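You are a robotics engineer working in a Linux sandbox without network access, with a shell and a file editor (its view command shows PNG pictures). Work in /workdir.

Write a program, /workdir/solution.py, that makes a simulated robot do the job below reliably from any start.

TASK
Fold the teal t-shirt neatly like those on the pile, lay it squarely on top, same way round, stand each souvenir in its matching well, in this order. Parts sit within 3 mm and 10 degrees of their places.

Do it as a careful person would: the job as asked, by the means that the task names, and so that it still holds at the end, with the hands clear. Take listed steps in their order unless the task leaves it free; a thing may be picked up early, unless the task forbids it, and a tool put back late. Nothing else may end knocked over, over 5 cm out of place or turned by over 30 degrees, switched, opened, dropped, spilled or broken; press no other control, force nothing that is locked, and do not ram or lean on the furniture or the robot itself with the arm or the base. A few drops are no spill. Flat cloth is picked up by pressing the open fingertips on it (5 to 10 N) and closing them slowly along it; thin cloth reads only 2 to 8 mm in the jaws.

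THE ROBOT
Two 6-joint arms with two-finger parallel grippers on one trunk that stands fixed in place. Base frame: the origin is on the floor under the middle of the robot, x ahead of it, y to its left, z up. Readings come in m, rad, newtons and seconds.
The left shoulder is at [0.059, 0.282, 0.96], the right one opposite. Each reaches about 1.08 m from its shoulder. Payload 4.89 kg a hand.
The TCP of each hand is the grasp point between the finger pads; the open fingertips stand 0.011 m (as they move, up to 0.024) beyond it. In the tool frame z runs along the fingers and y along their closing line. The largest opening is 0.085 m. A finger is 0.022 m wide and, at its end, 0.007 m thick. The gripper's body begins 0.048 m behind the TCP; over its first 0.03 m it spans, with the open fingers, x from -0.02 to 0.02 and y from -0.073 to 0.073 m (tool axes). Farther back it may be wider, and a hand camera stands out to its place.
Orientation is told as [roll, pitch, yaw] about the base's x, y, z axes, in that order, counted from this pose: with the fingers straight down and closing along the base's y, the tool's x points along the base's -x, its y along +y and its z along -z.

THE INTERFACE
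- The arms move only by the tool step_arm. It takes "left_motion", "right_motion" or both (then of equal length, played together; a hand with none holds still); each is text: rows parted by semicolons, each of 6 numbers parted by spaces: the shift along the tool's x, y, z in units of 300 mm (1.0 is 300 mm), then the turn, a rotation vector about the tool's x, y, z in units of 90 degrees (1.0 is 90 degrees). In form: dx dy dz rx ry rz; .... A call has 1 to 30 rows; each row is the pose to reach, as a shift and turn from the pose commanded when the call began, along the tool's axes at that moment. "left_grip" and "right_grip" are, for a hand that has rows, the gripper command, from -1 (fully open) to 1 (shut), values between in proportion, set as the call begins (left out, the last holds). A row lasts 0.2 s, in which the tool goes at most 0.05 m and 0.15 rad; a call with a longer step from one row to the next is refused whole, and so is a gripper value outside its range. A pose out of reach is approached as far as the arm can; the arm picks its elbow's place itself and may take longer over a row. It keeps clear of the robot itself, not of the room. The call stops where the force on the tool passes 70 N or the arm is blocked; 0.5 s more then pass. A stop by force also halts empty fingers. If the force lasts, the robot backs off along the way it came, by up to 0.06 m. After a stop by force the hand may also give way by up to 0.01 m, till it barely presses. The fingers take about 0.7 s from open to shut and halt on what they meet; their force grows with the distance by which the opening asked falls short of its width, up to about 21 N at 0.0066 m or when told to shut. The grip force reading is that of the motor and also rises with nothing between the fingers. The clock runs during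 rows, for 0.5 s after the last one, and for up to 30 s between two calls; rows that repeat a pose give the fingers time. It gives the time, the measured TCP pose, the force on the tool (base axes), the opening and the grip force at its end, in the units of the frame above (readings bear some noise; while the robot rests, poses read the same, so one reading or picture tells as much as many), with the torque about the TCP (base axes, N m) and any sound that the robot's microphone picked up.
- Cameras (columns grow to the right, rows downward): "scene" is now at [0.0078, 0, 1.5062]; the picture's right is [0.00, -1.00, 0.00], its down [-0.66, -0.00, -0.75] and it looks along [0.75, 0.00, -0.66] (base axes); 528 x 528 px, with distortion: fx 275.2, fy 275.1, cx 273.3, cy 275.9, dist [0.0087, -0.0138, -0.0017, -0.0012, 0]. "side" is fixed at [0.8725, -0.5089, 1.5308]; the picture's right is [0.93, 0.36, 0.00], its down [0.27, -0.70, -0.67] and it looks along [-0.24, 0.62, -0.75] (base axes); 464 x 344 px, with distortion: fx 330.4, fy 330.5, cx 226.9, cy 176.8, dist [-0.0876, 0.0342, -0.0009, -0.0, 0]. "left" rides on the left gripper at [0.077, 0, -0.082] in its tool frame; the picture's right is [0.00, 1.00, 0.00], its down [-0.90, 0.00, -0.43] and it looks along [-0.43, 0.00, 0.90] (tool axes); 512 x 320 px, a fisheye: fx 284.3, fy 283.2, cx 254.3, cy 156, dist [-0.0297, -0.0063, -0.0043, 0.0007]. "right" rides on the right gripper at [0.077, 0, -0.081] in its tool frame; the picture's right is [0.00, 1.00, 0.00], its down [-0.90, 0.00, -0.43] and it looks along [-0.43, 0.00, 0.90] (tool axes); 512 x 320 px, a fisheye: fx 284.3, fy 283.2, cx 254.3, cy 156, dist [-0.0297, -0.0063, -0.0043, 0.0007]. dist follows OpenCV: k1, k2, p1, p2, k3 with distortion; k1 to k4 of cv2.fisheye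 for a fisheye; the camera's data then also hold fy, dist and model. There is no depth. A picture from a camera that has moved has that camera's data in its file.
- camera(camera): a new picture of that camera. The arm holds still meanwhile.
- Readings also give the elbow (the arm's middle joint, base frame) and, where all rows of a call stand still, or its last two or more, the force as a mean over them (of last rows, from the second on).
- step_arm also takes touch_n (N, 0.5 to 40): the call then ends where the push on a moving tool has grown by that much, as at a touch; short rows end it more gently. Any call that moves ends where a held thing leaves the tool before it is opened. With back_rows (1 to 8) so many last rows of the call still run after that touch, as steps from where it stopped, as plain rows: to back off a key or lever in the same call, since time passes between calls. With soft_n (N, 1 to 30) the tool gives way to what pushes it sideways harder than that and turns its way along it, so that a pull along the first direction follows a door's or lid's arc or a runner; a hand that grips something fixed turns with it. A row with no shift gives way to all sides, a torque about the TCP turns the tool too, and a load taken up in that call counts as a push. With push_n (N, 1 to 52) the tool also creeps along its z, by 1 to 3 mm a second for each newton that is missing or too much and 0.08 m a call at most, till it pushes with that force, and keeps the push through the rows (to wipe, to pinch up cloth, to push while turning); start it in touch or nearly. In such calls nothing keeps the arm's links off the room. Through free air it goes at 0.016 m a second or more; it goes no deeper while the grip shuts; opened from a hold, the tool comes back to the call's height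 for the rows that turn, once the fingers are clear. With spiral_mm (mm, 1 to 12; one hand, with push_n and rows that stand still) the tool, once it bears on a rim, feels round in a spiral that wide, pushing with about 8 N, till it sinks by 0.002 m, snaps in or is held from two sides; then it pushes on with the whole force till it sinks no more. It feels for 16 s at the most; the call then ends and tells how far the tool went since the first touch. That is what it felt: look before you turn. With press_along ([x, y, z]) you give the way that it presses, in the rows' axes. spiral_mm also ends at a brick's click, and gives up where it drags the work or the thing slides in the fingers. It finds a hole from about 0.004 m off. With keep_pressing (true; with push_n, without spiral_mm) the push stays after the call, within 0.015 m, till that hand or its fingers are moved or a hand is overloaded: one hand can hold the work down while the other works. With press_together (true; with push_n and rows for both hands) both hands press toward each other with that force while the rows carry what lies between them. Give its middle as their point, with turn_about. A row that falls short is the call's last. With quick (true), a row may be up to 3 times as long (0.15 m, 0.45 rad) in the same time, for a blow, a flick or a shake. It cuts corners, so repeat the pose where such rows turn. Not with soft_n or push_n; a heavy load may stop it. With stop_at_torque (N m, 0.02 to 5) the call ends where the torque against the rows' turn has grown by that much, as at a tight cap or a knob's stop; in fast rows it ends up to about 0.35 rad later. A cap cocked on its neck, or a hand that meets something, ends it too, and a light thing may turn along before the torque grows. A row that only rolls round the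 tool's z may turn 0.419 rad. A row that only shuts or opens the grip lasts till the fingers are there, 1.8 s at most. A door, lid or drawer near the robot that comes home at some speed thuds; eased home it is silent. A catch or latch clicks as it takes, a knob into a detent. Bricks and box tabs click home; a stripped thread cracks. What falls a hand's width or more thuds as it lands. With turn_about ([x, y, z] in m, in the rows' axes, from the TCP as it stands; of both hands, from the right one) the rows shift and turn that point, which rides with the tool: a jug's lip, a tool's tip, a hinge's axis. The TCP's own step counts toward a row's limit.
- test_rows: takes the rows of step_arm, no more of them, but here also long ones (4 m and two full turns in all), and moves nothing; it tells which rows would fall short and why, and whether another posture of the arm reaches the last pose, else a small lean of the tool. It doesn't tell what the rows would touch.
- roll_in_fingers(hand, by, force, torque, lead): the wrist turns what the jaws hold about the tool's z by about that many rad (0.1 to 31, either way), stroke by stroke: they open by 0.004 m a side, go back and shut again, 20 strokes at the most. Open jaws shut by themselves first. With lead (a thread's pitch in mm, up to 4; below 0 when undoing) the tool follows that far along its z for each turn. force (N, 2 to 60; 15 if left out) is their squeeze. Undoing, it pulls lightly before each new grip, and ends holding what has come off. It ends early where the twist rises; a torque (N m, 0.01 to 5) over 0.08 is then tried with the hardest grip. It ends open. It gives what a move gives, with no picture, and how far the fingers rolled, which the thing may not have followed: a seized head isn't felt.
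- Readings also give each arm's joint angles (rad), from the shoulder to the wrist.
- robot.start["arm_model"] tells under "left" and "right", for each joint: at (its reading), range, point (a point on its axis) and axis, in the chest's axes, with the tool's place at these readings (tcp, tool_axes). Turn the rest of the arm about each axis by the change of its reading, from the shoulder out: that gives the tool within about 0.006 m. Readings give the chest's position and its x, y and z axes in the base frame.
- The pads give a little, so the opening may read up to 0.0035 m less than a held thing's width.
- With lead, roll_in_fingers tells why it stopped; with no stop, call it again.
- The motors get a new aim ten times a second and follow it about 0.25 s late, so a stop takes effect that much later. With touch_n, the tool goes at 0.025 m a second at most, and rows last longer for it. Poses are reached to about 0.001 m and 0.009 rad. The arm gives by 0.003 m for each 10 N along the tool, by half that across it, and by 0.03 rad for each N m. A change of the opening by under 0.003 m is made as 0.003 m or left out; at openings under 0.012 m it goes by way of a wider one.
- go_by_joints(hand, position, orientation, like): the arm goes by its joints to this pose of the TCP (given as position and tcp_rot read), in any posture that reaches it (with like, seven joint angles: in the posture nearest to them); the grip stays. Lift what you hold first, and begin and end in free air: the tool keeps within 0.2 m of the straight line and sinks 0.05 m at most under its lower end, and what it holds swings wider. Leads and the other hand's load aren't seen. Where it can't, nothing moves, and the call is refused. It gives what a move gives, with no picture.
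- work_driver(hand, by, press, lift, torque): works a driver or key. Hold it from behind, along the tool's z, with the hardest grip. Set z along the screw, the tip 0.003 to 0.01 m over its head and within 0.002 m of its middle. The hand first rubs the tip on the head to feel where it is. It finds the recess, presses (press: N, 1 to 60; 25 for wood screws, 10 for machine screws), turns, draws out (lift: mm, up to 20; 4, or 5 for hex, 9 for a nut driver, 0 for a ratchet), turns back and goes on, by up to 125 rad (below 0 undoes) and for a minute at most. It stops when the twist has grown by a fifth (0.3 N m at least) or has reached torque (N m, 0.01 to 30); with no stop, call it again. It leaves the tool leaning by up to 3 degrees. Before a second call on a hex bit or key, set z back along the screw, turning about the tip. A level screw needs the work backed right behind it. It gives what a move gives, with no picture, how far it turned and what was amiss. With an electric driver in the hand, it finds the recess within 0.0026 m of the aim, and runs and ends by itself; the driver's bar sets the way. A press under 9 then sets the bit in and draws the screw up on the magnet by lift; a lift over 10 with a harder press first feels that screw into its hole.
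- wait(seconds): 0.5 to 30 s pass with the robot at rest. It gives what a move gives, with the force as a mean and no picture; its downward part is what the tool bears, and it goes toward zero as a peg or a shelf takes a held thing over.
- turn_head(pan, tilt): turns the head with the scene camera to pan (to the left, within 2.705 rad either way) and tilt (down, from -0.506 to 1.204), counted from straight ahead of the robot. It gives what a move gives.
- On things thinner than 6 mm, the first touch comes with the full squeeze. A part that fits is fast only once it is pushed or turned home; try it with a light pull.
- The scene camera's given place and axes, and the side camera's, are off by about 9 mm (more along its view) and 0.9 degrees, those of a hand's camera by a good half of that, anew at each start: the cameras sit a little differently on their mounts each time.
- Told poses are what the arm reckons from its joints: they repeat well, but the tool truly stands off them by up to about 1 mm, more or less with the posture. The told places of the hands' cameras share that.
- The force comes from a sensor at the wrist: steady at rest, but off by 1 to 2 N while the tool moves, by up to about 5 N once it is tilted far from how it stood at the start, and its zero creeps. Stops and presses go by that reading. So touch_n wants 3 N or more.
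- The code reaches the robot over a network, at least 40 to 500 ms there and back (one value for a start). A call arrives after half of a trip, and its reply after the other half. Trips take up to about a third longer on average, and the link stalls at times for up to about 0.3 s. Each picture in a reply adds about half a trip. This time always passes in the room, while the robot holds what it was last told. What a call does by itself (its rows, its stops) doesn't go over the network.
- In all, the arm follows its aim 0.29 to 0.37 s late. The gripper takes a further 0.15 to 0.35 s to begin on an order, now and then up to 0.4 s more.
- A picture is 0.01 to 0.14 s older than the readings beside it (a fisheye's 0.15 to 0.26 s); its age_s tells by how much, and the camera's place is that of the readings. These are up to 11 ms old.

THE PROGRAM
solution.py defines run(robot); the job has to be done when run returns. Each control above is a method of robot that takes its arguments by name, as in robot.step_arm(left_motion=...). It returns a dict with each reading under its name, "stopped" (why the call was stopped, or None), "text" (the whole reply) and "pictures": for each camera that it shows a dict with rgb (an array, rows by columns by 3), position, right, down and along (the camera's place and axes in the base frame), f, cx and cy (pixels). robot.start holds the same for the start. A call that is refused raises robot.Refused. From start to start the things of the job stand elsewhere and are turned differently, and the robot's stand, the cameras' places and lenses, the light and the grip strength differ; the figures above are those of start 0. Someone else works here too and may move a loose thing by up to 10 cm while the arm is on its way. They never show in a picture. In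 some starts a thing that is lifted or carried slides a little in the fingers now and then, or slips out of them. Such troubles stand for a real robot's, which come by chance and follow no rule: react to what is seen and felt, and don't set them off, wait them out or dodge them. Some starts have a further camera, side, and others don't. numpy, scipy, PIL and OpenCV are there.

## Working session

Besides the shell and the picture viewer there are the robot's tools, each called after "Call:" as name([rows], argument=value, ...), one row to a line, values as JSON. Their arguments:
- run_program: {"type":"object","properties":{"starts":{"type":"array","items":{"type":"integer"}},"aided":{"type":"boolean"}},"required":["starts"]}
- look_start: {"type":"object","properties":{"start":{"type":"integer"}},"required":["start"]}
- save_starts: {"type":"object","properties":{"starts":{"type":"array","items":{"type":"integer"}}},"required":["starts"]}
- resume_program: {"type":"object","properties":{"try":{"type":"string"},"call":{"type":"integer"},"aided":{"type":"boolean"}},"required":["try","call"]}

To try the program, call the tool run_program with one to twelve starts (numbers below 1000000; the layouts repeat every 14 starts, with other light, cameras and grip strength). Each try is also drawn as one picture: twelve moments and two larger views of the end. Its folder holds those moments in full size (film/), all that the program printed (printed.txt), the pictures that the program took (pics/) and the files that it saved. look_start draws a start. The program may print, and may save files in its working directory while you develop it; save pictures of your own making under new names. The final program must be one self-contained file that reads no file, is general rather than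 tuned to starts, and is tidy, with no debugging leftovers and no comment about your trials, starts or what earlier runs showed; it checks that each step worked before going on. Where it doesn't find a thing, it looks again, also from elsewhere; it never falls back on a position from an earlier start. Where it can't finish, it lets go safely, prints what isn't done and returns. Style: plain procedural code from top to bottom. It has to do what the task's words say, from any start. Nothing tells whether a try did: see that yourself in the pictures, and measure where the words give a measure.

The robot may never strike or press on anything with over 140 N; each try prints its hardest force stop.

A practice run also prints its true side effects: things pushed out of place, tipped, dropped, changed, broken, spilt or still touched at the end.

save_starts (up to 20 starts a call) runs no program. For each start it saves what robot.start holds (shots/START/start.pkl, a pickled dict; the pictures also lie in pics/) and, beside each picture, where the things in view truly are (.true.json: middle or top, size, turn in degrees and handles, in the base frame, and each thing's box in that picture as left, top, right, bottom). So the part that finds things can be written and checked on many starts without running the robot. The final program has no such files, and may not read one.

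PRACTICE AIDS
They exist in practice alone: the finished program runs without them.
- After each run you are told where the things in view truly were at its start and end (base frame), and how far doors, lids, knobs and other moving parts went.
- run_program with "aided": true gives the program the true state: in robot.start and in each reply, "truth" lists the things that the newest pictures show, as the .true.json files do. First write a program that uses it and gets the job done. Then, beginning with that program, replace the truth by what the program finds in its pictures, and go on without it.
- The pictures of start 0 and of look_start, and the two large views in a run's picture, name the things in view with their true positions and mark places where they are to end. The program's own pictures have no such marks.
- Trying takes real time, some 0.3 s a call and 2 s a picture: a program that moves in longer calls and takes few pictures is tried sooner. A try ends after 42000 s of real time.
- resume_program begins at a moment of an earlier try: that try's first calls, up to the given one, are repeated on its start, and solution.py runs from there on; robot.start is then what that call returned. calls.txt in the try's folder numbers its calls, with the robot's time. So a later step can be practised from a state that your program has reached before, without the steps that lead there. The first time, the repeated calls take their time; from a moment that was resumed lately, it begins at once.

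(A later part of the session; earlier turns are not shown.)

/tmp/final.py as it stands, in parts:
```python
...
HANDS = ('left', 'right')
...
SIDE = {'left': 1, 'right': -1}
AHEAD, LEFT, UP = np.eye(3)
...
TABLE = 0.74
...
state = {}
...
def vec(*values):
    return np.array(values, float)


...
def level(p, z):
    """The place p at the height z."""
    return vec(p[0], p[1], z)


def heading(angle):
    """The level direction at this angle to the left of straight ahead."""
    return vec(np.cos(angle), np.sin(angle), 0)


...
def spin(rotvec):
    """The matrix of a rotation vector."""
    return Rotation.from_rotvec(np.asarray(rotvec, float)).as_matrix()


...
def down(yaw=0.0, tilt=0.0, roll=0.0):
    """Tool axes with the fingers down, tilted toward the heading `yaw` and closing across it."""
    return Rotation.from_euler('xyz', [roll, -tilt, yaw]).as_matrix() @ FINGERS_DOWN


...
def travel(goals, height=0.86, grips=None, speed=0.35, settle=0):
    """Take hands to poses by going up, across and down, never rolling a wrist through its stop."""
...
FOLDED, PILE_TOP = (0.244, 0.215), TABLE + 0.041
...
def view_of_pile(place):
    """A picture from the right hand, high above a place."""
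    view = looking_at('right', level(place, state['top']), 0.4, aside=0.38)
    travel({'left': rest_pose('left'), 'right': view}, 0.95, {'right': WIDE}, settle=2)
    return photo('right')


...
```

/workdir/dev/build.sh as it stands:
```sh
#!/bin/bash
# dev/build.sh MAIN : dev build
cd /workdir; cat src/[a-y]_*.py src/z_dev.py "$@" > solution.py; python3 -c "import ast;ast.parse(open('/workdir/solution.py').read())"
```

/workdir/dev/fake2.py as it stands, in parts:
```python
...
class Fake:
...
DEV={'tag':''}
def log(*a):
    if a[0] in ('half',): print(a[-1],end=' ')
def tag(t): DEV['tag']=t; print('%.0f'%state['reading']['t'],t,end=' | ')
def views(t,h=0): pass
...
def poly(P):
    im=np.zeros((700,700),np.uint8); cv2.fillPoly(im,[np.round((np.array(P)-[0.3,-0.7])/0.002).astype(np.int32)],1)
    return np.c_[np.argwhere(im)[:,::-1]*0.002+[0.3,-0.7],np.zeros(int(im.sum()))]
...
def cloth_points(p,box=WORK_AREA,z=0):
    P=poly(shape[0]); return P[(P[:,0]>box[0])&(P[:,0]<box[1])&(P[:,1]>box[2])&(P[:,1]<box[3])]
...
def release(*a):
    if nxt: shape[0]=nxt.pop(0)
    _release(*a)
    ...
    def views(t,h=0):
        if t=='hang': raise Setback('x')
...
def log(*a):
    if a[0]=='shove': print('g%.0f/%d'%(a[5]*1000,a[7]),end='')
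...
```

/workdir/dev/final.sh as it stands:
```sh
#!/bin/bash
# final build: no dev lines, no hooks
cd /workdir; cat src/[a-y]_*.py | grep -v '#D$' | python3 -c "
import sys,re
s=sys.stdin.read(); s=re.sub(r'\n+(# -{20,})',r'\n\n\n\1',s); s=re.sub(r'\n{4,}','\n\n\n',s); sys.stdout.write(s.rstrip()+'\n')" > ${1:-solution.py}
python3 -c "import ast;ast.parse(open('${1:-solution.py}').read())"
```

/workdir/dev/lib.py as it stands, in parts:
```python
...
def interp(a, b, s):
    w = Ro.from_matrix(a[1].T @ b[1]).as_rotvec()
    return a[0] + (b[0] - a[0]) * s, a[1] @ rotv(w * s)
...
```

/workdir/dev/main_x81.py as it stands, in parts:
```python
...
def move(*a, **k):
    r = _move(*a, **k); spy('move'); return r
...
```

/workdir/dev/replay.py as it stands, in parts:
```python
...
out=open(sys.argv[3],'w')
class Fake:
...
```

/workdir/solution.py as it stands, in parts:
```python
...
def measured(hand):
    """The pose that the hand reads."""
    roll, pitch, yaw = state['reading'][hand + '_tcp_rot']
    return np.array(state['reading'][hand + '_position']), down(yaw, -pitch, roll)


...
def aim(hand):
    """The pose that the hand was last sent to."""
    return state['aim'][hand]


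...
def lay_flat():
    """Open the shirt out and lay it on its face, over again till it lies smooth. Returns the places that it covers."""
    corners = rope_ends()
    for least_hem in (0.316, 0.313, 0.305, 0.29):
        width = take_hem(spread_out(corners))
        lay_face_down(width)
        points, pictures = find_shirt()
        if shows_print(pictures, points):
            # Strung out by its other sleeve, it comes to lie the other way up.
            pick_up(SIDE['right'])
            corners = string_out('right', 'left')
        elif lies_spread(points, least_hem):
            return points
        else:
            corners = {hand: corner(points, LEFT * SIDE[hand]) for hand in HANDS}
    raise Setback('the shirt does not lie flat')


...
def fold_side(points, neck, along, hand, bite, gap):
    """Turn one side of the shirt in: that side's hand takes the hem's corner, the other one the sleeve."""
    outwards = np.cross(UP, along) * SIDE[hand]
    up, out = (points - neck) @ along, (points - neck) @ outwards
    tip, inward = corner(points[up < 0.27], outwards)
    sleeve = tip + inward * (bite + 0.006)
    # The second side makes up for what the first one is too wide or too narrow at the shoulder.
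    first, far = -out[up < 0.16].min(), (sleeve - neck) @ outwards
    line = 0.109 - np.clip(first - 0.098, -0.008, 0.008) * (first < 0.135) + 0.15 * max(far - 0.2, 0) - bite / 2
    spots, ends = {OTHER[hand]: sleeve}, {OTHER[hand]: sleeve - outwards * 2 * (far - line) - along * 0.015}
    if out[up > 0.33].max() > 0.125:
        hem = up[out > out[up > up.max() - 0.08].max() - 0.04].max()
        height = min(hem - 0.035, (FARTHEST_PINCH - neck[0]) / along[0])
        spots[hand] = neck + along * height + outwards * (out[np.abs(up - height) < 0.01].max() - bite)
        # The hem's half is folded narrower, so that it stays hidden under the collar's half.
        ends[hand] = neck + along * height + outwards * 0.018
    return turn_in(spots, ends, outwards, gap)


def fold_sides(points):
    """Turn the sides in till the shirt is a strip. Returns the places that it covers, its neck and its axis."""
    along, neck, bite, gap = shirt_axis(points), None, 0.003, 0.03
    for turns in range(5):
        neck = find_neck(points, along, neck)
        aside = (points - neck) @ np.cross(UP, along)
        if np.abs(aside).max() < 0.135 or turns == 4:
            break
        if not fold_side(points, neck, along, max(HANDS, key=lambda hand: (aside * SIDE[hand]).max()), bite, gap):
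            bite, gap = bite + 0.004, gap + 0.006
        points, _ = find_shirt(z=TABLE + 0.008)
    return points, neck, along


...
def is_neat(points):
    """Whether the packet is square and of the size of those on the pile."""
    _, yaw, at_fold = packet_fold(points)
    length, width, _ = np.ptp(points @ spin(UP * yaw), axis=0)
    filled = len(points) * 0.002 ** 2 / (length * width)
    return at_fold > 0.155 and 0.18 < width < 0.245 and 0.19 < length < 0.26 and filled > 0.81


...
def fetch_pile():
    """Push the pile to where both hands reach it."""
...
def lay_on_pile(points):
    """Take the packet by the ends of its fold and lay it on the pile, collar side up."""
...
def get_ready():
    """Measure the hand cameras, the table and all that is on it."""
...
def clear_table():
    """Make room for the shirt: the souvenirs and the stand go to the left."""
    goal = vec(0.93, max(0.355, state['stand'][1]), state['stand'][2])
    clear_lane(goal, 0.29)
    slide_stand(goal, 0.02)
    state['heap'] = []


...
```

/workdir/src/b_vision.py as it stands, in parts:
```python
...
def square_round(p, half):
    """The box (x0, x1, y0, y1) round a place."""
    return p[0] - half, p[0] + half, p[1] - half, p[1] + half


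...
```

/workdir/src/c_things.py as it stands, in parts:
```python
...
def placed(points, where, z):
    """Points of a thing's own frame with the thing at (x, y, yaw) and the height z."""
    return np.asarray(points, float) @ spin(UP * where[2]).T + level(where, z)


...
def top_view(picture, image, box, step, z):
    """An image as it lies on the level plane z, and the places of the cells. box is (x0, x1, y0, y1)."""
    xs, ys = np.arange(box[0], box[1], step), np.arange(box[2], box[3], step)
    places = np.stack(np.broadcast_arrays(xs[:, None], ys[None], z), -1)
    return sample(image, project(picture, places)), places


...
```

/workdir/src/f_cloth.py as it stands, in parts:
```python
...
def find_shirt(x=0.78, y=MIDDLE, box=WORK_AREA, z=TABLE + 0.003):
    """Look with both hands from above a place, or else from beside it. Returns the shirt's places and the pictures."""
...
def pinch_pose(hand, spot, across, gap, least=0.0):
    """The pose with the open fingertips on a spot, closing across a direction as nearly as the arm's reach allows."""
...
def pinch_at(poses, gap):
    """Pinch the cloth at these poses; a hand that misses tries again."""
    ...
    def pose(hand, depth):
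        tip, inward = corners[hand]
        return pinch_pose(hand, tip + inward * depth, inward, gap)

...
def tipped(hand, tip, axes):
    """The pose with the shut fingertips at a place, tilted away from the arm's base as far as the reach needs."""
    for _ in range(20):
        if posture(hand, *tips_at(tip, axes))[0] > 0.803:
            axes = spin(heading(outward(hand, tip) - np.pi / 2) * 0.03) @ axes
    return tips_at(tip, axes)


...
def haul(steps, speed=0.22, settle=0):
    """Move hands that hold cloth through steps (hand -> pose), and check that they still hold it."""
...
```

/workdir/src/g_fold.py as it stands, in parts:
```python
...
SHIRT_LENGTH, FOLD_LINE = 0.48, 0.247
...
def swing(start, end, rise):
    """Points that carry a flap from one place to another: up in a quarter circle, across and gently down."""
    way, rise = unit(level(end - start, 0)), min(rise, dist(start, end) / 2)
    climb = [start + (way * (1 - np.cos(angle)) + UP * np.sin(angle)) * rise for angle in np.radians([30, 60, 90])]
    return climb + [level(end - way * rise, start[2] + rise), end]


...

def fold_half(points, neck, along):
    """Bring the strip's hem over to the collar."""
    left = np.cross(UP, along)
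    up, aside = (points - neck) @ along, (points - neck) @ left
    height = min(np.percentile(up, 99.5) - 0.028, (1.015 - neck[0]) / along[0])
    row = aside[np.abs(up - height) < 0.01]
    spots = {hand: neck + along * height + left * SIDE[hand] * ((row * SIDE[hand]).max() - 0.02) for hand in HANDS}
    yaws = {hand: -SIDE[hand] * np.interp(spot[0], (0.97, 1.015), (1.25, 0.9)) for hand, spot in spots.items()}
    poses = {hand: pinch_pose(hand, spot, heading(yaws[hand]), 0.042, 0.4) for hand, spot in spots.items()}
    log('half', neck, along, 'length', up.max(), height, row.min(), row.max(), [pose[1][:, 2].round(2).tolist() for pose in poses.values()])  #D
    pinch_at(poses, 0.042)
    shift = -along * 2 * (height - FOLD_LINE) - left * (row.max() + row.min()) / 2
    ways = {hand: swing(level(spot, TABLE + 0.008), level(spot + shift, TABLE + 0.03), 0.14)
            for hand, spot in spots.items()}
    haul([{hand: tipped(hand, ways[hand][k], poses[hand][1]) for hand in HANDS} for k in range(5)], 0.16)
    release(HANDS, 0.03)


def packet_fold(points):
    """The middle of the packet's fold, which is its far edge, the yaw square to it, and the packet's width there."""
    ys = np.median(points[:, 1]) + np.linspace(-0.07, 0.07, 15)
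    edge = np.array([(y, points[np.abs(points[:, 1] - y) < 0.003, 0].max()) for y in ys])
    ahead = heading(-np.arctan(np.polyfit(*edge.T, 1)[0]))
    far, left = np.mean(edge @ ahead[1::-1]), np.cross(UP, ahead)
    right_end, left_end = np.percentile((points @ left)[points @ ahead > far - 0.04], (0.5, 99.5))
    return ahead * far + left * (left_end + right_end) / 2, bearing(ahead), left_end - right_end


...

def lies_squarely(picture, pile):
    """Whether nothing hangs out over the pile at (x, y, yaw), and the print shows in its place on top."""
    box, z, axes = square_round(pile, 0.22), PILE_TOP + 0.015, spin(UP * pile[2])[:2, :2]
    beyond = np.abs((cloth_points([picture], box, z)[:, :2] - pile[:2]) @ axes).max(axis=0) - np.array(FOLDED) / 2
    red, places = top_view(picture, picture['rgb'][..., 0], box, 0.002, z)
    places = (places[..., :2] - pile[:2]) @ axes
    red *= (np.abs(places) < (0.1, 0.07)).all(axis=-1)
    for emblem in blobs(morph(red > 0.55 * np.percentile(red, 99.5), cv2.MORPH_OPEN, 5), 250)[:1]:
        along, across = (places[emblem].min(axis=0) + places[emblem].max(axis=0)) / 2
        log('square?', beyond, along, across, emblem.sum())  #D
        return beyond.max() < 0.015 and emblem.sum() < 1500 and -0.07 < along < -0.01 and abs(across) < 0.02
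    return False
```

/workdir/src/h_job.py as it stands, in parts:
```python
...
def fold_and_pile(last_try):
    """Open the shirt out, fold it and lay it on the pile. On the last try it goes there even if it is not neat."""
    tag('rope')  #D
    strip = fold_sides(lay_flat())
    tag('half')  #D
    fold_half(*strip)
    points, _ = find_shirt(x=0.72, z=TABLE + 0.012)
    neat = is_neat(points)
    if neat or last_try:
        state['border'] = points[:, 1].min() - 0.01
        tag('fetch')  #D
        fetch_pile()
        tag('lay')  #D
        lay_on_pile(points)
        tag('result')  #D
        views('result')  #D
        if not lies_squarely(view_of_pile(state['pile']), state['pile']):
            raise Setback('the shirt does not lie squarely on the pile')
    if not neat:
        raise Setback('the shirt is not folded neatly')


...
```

```bash
cd /workdir && python3 - <<'EOF'
s=open('src/g_fold.py').read()
a=s.index("def fold_half(")
b=s.index("def packet_fold(")
s=s[:a]+'''def fold_half(points, neck, along):
    """Bring the strip's hem over to the collar. A hem that lies too far off is first drawn nearer and pinched anew."""
    left, length = np.cross(UP, along), np.percentile((points - neck) @ along, 99.5)
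    for drawn_nearer in (False, True):
        up, aside = (points - neck) @ along, (points - neck) @ left
        hem = np.percentile(up, 99.5)
        height = min(hem - 0.028, (1.015 - neck[0]) / along[0])
        row = aside[np.abs(up - height) < 0.01]
        spots = {hand: neck + along * height + left * side * ((row * side).max() - 0.02) for hand, side in SIDE.items()}
        yaws = {hand: -SIDE[hand] * np.interp(spot[0], (0.97, 1.015), (1.25, 0.9)) for hand, spot in spots.items()}
        poses = {hand: pinch_pose(hand, spot, heading(yaws[hand]), 0.042, 0.4) for hand, spot in spots.items()}
        log('half', neck, along, 'length', length, hem, height, row.min(), row.max(), [pose[1][:, 2].round(2).tolist() for pose in poses.values()])  #D
        pinch_at(poses, 0.042)
        if drawn_nearer or hem - height < 0.062:
            break
        carry_hem(spots, poses, -along * (hem - height - 0.028), 0.014)
        points, _ = find_shirt(z=TABLE + 0.008)
    way = 2 * (height - FOLD_LINE) + length - hem
    carry_hem(spots, poses, -along * way - left * (row.max() + row.min()) / 2, 0.03)


'''+s[b:]
s=s.replace('''def fold_half(''','''def carry_hem(spots, poses, shift, height):
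    """Swing the hands, which have pinched the strip at these spots and poses, by `shift`, and let go at a height."""
    ways = {hand: swing(level(spot, TABLE + 0.008), level(spot + shift, TABLE + height), 0.14)
            for hand, spot in spots.items()}
    haul([{hand: tipped(hand, ways[hand][k], poses[hand][1]) for hand in HANDS} for k in range(5)], 0.16)
    release(HANDS, 0.03)


def fold_half(''',1)
a=s.index("def lies_squarely(")
s=s[:a]+'''def outline_on(pile, picture):
    """The places that the shirt and the pile at (x, y, yaw) cover, in the pile's axes."""
    points = cloth_points([picture], square_round(pile, 0.22), PILE_TOP + 0.015)
    return (points - level(pile, 0)) @ spin(UP * pile[2])


def pat_in(pile, along, aside):
    """With the right hand's open fingers, push in the shirt's side where it stands out to this place over the pile."""
    way = (abs(aside) + 0.015, 0.06), (abs(aside) + 0.015, -0.012), (0.105, -0.012), (PAT_TO, 0.003), (0.125, 0.005), (0.125, 0.07)
    poses = [tipped('right', placed(vec(along, np.sign(aside) * (out + 0.011), height - 0.003), pile, PILE_TOP),
                    down(pile[2] + np.pi / 2)) for out, height in way]
    travel({'right': poses[0]}, 0.9, {'right': 0.04})
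    move({'right': poses[1:]}, 0.06)


def square_up(pile):
    """Pat in the sides of the shirt on the pile where they stand out. Returns a picture of how it then lies."""
    picture = view_of_pile(pile)
    for _ in range(3):
        points = outline_on(pile, picture)
        aside = points[np.argmax(np.abs(points[:, 1])), 1]
        log('outline', points.min(axis=0), points.max(axis=0))  #D
        if abs(aside) < FOLDED[1] / 2 + 0.011:
            break
        pat_in(pile, min(points[np.abs(points[:, 1] - aside) < 0.008, 0].mean(), 0.075), aside)
        picture = view_of_pile(pile)
    return picture


PAT_TO = 0.096


'''+s[a:]
s=s.replace('''    box, z, axes = square_round(pile, 0.22), PILE_TOP + 0.015, spin(UP * pile[2])[:2, :2]
    beyond = np.abs((cloth_points([picture], box, z)[:, :2] - pile[:2]) @ axes).max(axis=0) - np.array(FOLDED) / 2
    red, places = top_view(picture, picture['rgb'][..., 0], box, 0.002, z)
    places = (places[..., :2] - pile[:2]) @ axes
''','''    beyond = np.abs(outline_on(pile, picture)[:, :2]).max(axis=0) - np.array(FOLDED) / 2
    red, places = top_view(picture, picture['rgb'][..., 0], square_round(pile, 0.22), 0.002, PILE_TOP + 0.015)
    places = (places[..., :2] - pile[:2]) @ spin(UP * pile[2])[:2, :2]
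''')
open('src/g_fold.py','w').write(s)
s=open('src/h_job.py').read()
s=s.replace("lies_squarely(view_of_pile(state['pile']), state['pile'])","lies_squarely(square_up(state['pile']), state['pile'])")
open('src/h_job.py','w').write(s)
EOF
grep -n -A12 "^def placed\|^def looking_at\|^def make_way\|^def photo" src/*.py | cut -d- -f3- | cut -c1-160 | head -80; cat dev/fake2.py | head -60; cat dev/replay.py | head -50
```

```text
src/b_vision.py:4:def photo(hand):
    """A new picture from a hand's camera."""
    picture = dict(call('camera', camera=hand)['pictures'][hand])
    keep(hand, picture)  #D
    if hand not in HANDS: return picture  #D
    return prepared(hand, picture, measured(hand))


def prepared(hand, picture, tool):
    """Correct the camera's place, and add the channels red, blue and light: log colours relative to the table's."""
    picture['axes'] = np.c_[picture['right'], picture['down'], picture['along']]
    picture['tool'] = tool
    if hand in state['mount']:

src/c_things.py:33:def placed(points, where, z):
    """Points of a thing's own frame with the thing at (x, y, yaw) and the height z."""
    return np.asarray(points, float) @ spin(UP * where[2]).T + level(where, z)


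def well_rims(names):
    """Points round the rims of these souvenirs' wells, and points a little onward, in the stand's frame."""
    points, onward = [], []
    for part in (SOUVENIRS[name] for name in names):
        for k in range(16):
            angle = k * np.pi / 8 if len(part['hole']) == 1 else k // 4 * np.pi / 2
            out, along = heading(angle), heading(angle - np.pi / 2)
            if len(part['hole']) == 1:

src/d_carry.py:8:def make_way(hand):
    """Send the other hand to its rest."""
    other = OTHER[hand]
    if np.linalg.norm(aim(other)[0] - rest_pose(other)[0]) > 0.05:
        travel({other: rest_pose(other)}, 0.9)


def view_from(x, y):
    """A picture of the table from a hand above this place."""
    hand = 'left' if y > -0.1 else 'right'
    make_way(hand)
    spot = vec(x, y, 1.0)
    yaw = 0.5 * outward(hand, spot)

src/d_carry.py:25:def looking_at(hand, point, height, yaw=None, aside=0.3):
    """The steepest pose from which a hand's camera, so high over a point, sees it clear of the fingers."""
    yaw = outward(hand, point) if yaw is None else yaw
    for lean in np.arange(0.2, 1.2, 0.05):
        axes = down(yaw, lean - aside)
        pose = point + (UP - heading(yaw) * np.tan(lean)) * height - axes @ vec(0.077, 0, -0.082), axes
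        if reachable(hand, *pose):
            break
    return pose


def survey(names):
    """Look from one place after another till the named souvenirs, or the stand, have been seen."""
"""Kinematic stand-in: checks rows and reach of the cloth moves."""
import sys; sys.path.insert(0,'/workdir/dev')
exec(open('/workdir/dev/load.py').read())
exec(open('/workdir/dev/links.py').read())
class Fake:
    class Refused(Exception): pass
    def __init__(s):
        s.pose={h:rest_pose(h) for h in HANDS}; s.r={'t':0.0,'stopped':None,'text':''}; s.bad=[]
        for h in HANDS: s.r[h+'_grip_width']=0.085; s.r[h+'_gripper_force']=0
        s.sync()
    def sync(s):
        for h in HANDS:
            p,R=s.pose[h]; s.r[h+'_position']=list(p); s.r[h+'_tcp_rot']=list(Rotation.from_matrix(R@FINGERS_DOWN).as_euler('xyz'))
            w=s.r[h+'_grip_width']; low=(p+R[:,2]*tip_depth(w))[2]-0.011*abs(R[2,0])-abs(R[2,1])*(w/2+0.004)
            s.r[h+'_force']=[0,0,max(0,TABLE+0.002-low)*3300]
            if low<TABLE-0.005: s.bad.append((s.r['t'],h,'deep',round(low,4)))
    def step_arm(s,**kw):
        s.r=dict(s.r); way={}
        for h in HANDS:
            if h+'_motion' not in kw: continue
            rows=np.array([[float(x) for x in row.split()] for row in kw[h+'_motion'].split(';')]); n=len(rows); assert n<=30
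            p0,R0=last=s.pose[h]; k=3 if kw.get('quick') else 1; way[h]=[]
            for row in rows:
                p=p0+R0@row[:3]*0.3; R=R0@spin(row[3:]*np.pi/2)
                assert np.linalg.norm(p-last[0])<=0.0501*k and angle_between(last[1],R)<=0.1501*k,(h,row)
                last=(p,R); way[h].append(last)
                if not reachable(h,p,R,0.8135): s.bad.append((round(s.r['t'],1),DEV['tag'],h,np.round(p,3).tolist(),np.round(posture(h,p,R),3).tolist()))
            s.pose[h]=last
            if h+'_grip' in kw: s.r[h+'_grip_width']=max(0.003,(1-kw[h+'_grip'])/2*0.085)
        for i in range(n):
            P={h:(way[h][i] if h in way else s.pose[h]) for h in HANDS}
            H={h:P[h][0]+np.vstack([hand_hull(s.r[h+'_grip_width']),[(x,y,z) for x in(-.04,0,.04) for y in (-.04,0,.04) for z in (-.1,-.14,-.18,-.24)]])@P[h][1].T for h in HANDS}
            d=np.linalg.norm(H['left'][:,None]-H['right'][None],axis=2).min()
            c=clearance(P['left'],P['right'])
            if c[0]<0.05: s.bad.append((round(s.r['t'],1),DEV['tag'],'links',c,i,n))
            if d<0.025: s.bad.append((round(s.r['t'],1),DEV['tag'],'close',round(d,3),i,n,P['left'][0].round(2),P['right'][0].round(2)))
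        s.r['t']+=n*0.2+0.7; s.sync(); return s.r
DEV={'tag':''}
def log(*a):
    if a[0] in ('half',): print(a[-1],end=' ')
def tag(t): DEV['tag']=t; print('%.0f'%state['reading']['t'],t,end=' | ')
def views(t,h=0): pass
def true_corner(p): pass
def check_reply(*a): pass
def photo(c): return None
def poly(P):
    im=np.zeros((700,700),np.uint8); cv2.fillPoly(im,[np.round((np.array(P)-[0.3,-0.7])/0.002).astype(np.int32)],1)
    return np.c_[np.argwhere(im)[:,::-1]*0.002+[0.3,-0.7],np.zeros(int(im.sum()))]
shape=[None]
def cloth_points(p,box=WORK_AREA,z=0):
    P=poly(shape[0]); return P[(P[:,0]>box[0])&(P[:,0]<box[1])&(P[:,1]>box[2])&(P[:,1]<box[3])]
_release=release
def release(*a):
    if nxt: shape[0]=nxt.pop(0)
    _release(*a)
def shows_print(*a): return True
def compare(*a): pass
def look_at_pile(): travel({'left': rest_pose('left'), 'right': looking_at('right', level(state['pile'], 0.78), 0.4, aside=0.38)}, 0.95); return state['pile']
DEV['last']=[]
HOMES=[(0.887,-0.507,-0.57),(0.829,-0.613,-0.24),(0.847,-0.614,0.445),(0.781,-0.616,0.15),(0.856,-0.576,0.12),(0.857,-0.638,0.3),(0.834,-0.52,-0.47),(0.75,-0.737,0.17),(0.748,-0.53,0.2),(0.854,-0.491,0.55),(0.873,-0.62,0.21),(0.81,-0.707,0.21),(0.858,-0.604,-0.4),(0.769,-0.628,0.19),(0.92,-0.6,0),(0.9,-0.7,0.4)]
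"""replay.py PROGRAM RUN OUT: run a built program on a kinematic stand-in that serves the pictures of a recorded try"""
import sys,glob,pickle,numpy as np,inspect,os
ns={}; exec(compile(open(sys.argv[1]).read(),sys.argv[1],'exec'),ns); globals().update({k:ns[k] for k in ('HANDS','spin','down','Rotation','FINGERS_DOWN','tip_depth','TABLE','angle_between')})
P=[(os.path.basename(f)[:-4],pickle.load(open(f,'rb'))) for f in sorted(glob.glob('/workdir/runs/%s/s[0-9]*.pkl'%sys.argv[2]))]
out=open(sys.argv[3],'w')
class Fake:
    class Refused(Exception): pass
    def __init__(s):
        s.pose={h:ns['rest_pose'](h) for h in HANDS}; s.r={'t':0.0,'stopped':None,'text':''}; s.k=0
        for h in HANDS: s.r[h+'_grip_width']=0.0852; s.r[h+'_gripper_force']=0
        s.sync(); s.start=s.r
    def sync(s):
        for h in HANDS:
            p,R=s.pose[h]; s.r[h+'_position']=list(p); s.r[h+'_tcp_rot']=list(Rotation.from_matrix(R@FINGERS_DOWN).as_euler('xyz'))
            w=s.r[h+'_grip_width']; low=(p+R[:,2]*tip_depth(w))[2]-0.011*abs(R[2,0])-abs(R[2,1])*(w/2+0.004)
            s.r[h+'_force']=[0,0,max(0,TABLE+0.002-low)*3300]
    def camera(s,camera):
        c=[(np.linalg.norm(np.array(p['state'][camera+'_position'])-s.pose[camera][0])+0.002*i,s.k+i) for i,(n,p) in enumerate(P[s.k:s.k+12]) if n.endswith(camera)]
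        if not c: raise SystemExit('out of pictures')
        d,k=min(c); s.k=k+1; p=P[k][1]; print('camera',P[k][0],round(d,3),file=out)
        r=dict(s.r,pictures={camera:{a:b for a,b in p.items() if a not in('truth','mount','state')}})
        for key in ('_position','_tcp_rot','_grip_width'): r[camera+key]=p['state'][camera+key]
        return r
    def step_arm(s,**kw):
        s.r=dict(s.r); print(kw,file=out)
        for h in HANDS:
            if h+'_motion' not in kw: continue
            rows=np.array([[float(x) for x in row.split()] for row in kw[h+'_motion'].split(';')]); assert len(rows)<=30
            p0,R0=last=s.pose[h]; k=3 if kw.get('quick') else 1
            for row in rows:
                p=p0+R0@row[:3]*0.3; R=R0@spin(row[3:]*np.pi/2)
                assert np.linalg.norm(p-last[0])<=0.0501*k and angle_between(last[1],R)<=0.1501*k,(h,row); last=(p,R)
            s.pose[h]=last
            if h+'_grip' in kw:
                w=(1-kw[h+'_grip'])/2*0.085
                if w==0:
                    F={f.function:f.frame for f in inspect.stack(0)}
                    w=F['take'].f_locals['plan']['width'] if 'take' in F else 0.059 if 'slide_stand' in F else 0.003
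                s.r[h+'_grip_width']=w
        s.sync(); return s.r
ns['run'](Fake()); print('done',ns['state']['seated'])
```

```bash
cd /workdir && cat > dev/main_pat.py <<'EOF'

import random
def run(robot):
    global PAT_TO
    state.update(robot=robot, reading=robot.start, mount={}, table_colour={}, seated=[], hemmed_in=set(), heap=[], top=PILE_TOP, loose_end='right')
    state['aim'] = {hand: measured(hand) for hand in HANDS}
    try:
        PAT_TO = random.choice([0.098, 0.088]); log('VARIANT', PAT_TO)
        tag('ready'); get_ready(); tag('clear'); clear_table()
        tag('rope'); strip = fold_sides(lay_flat())
        tag('half'); fold_half(*strip)
        points, _ = find_shirt(x=0.72, z=TABLE + 0.012); is_neat(points); views('packet')
        state['border'] = points[:, 1].min() - 0.01
        tag('fetch'); fetch_pile(); tag('lay'); lay_on_pile(points); tag('result'); views('laid')
        picture = square_up(state['pile']); views('patted'); log('pile', state['pile'])
        print(PAT_TO, lies_squarely(picture, state['pile']))
    except Exception as e:
        log(traceback.format_exc()); print('END', DEV['tag'], repr(e))
EOF
bash dev/build.sh dev/main_pat.py && python3 - <<'EOF'
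s=open('/workdir/solution.py').read()
for a,b in (("line = 0.109 - np.clip(first - 0.098, -0.008, 0.008) * (first < 0.135)","line = 0.121 - np.clip(first - 0.11, -0.008, 0.008) * (first < 0.147)"),("np.abs(aside).max() < 0.135 or turns == 4","np.abs(aside).max() < 0.15 or turns == 4"),("hem - height < 0.062","hem - height < 0.052"),("(0.316, 0.313, 0.305, 0.29)","(0.29,) * 4")):
    assert s.count(a)==1,a; s=s.replace(a,b)
open('/workdir/solution.py','w').write(s)
EOF
cat > /tmp/k.py <<'EOF'
src=open('/workdir/dev/fake2.py').read().split("def poly(P)")[0]
exec(src)
for pile in [(0.81,-0.26,0.17),(0.75,-0.3,0.34),(0.79,-0.3,0.61),(0.69,-0.25,0.05),(0.73,-0.3,0.6),(0.82,-0.27,0.39),(0.85,-0.27,0.2)]:
  pile=vec(*pile)
  for along,aside in ((0.075,0.125),(0.075,-0.125),(-0.05,0.14),(0.0,-0.14)):
    f=Fake(); state.update(robot=f,reading=f.r,top=0.806); state['aim']={h:measured(h) for h in HANDS}
    view_of_pile(pile); t=f.r['t']; pat_in(pile,along,aside); z=aim('right')[1][:,2]; view_of_pile(pile)
    print(pile,along,aside,'tilt %.2f'%np.arccos(-z[2]),'t %.1f'%(f.r['t']-t),f.bad[:1])
EOF
python3 /tmp/k.py; python3 dev/replay.py solution.py 036_start155 /tmp/x.txt 2>&1 | tail -3; tail -5 log.txt | cut -c1-200; rm -f log.txt s[0-9][0-9][0-9]_*.pkl
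```

```text
[ 0.81 -0.26  0.17] 0.075 0.125 tilt 0.00 t 9.5 []
[ 0.81 -0.26  0.17] 0.075 -0.125 tilt 0.00 t 9.5 []
[ 0.81 -0.26  0.17] -0.05 0.14 tilt 0.00 t 9.9 []
[ 0.81 -0.26  0.17] 0.0 -0.14 tilt 0.00 t 9.9 []
[ 0.75 -0.3   0.34] 0.075 0.125 tilt 0.00 t 10.3 []
[ 0.75 -0.3   0.34] 0.075 -0.125 tilt 0.00 t 10.3 []
[ 0.75 -0.3   0.34] -0.05 0.14 tilt 0.00 t 10.7 []
[ 0.75 -0.3   0.34] 0.0 -0.14 tilt 0.00 t 10.7 []
[ 0.79 -0.3   0.61] 0.075 0.125 tilt nan t 10.3 []
[ 0.79 -0.3   0.61] 0.075 -0.125 tilt nan t 10.3 []
[ 0.79 -0.3   0.61] -0.05 0.14 tilt nan t 10.7 []
[ 0.79 -0.3   0.61] 0.0 -0.14 tilt nan t 10.7 []
[ 0.69 -0.25  0.05] 0.075 0.125 tilt 0.00 t 9.5 []
[ 0.69 -0.25  0.05] 0.075 -0.125 tilt 0.00 t 9.5 []
[ 0.69 -0.25  0.05] -0.05 0.14 tilt 0.00 t 9.9 []
[ 0.69 -0.25  0.05] 0.0 -0.14 tilt 0.00 t 9.9 []
[ 0.73 -0.3   0.6 ] 0.075 0.125 tilt 0.00 t 10.3 []
[ 0.73 -0.3   0.6 ] 0.075 -0.125 tilt 0.00 t 10.3 []
[ 0.73 -0.3   0.6 ] -0.05 0.14 tilt 0.00 t 10.7 []
[ 0.73 -0.3   0.6 ] 0.0 -0.14 tilt 0.00 t 10.7 []
[ 0.82 -0.27  0.39] 0.075 0.125 tilt 0.00 t 10.3 []
[ 0.82 -0.27  0.39] 0.075 -0.125 tilt 0.00 t 10.3 []
[ 0.82 -0.27  0.39] -0.05 0.14 tilt 0.00 t 10.7 []
[ 0.82 -0.27  0.39] 0.0 -0.14 tilt 0.00 t 10.7 []
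[ 0.85 -0.27  0.2 ] 0.075 0.125 tilt 0.00 t 10.1 []
[ 0.85 -0.27  0.2 ] 0.075 -0.125 tilt 0.00 t 10.1 []
[ 0.85 -0.27  0.2 ] -0.05 0.14 tilt 0.00 t 10.7 []
[ 0.85 -0.27  0.2 ] 0.0 -0.14 tilt 0.00 t 10.7 []
out of pictures
[0.0|2] lifted {'left': 0.003, 'right': 0.003}
[0.0|2]    !! True  ['']
[0.0|2]    !! True  ['']
[0.0|2]    !! True  ['']
[0.0|2]    !! True  ['']/tmp/k.py:8: RuntimeWarning: invalid value encountered in arccos
  print(pile,along,aside,'tilt %.2f'%np.arccos(-z[2]),'t %.1f'%(f.r['t']-t),f.bad[:1])
```

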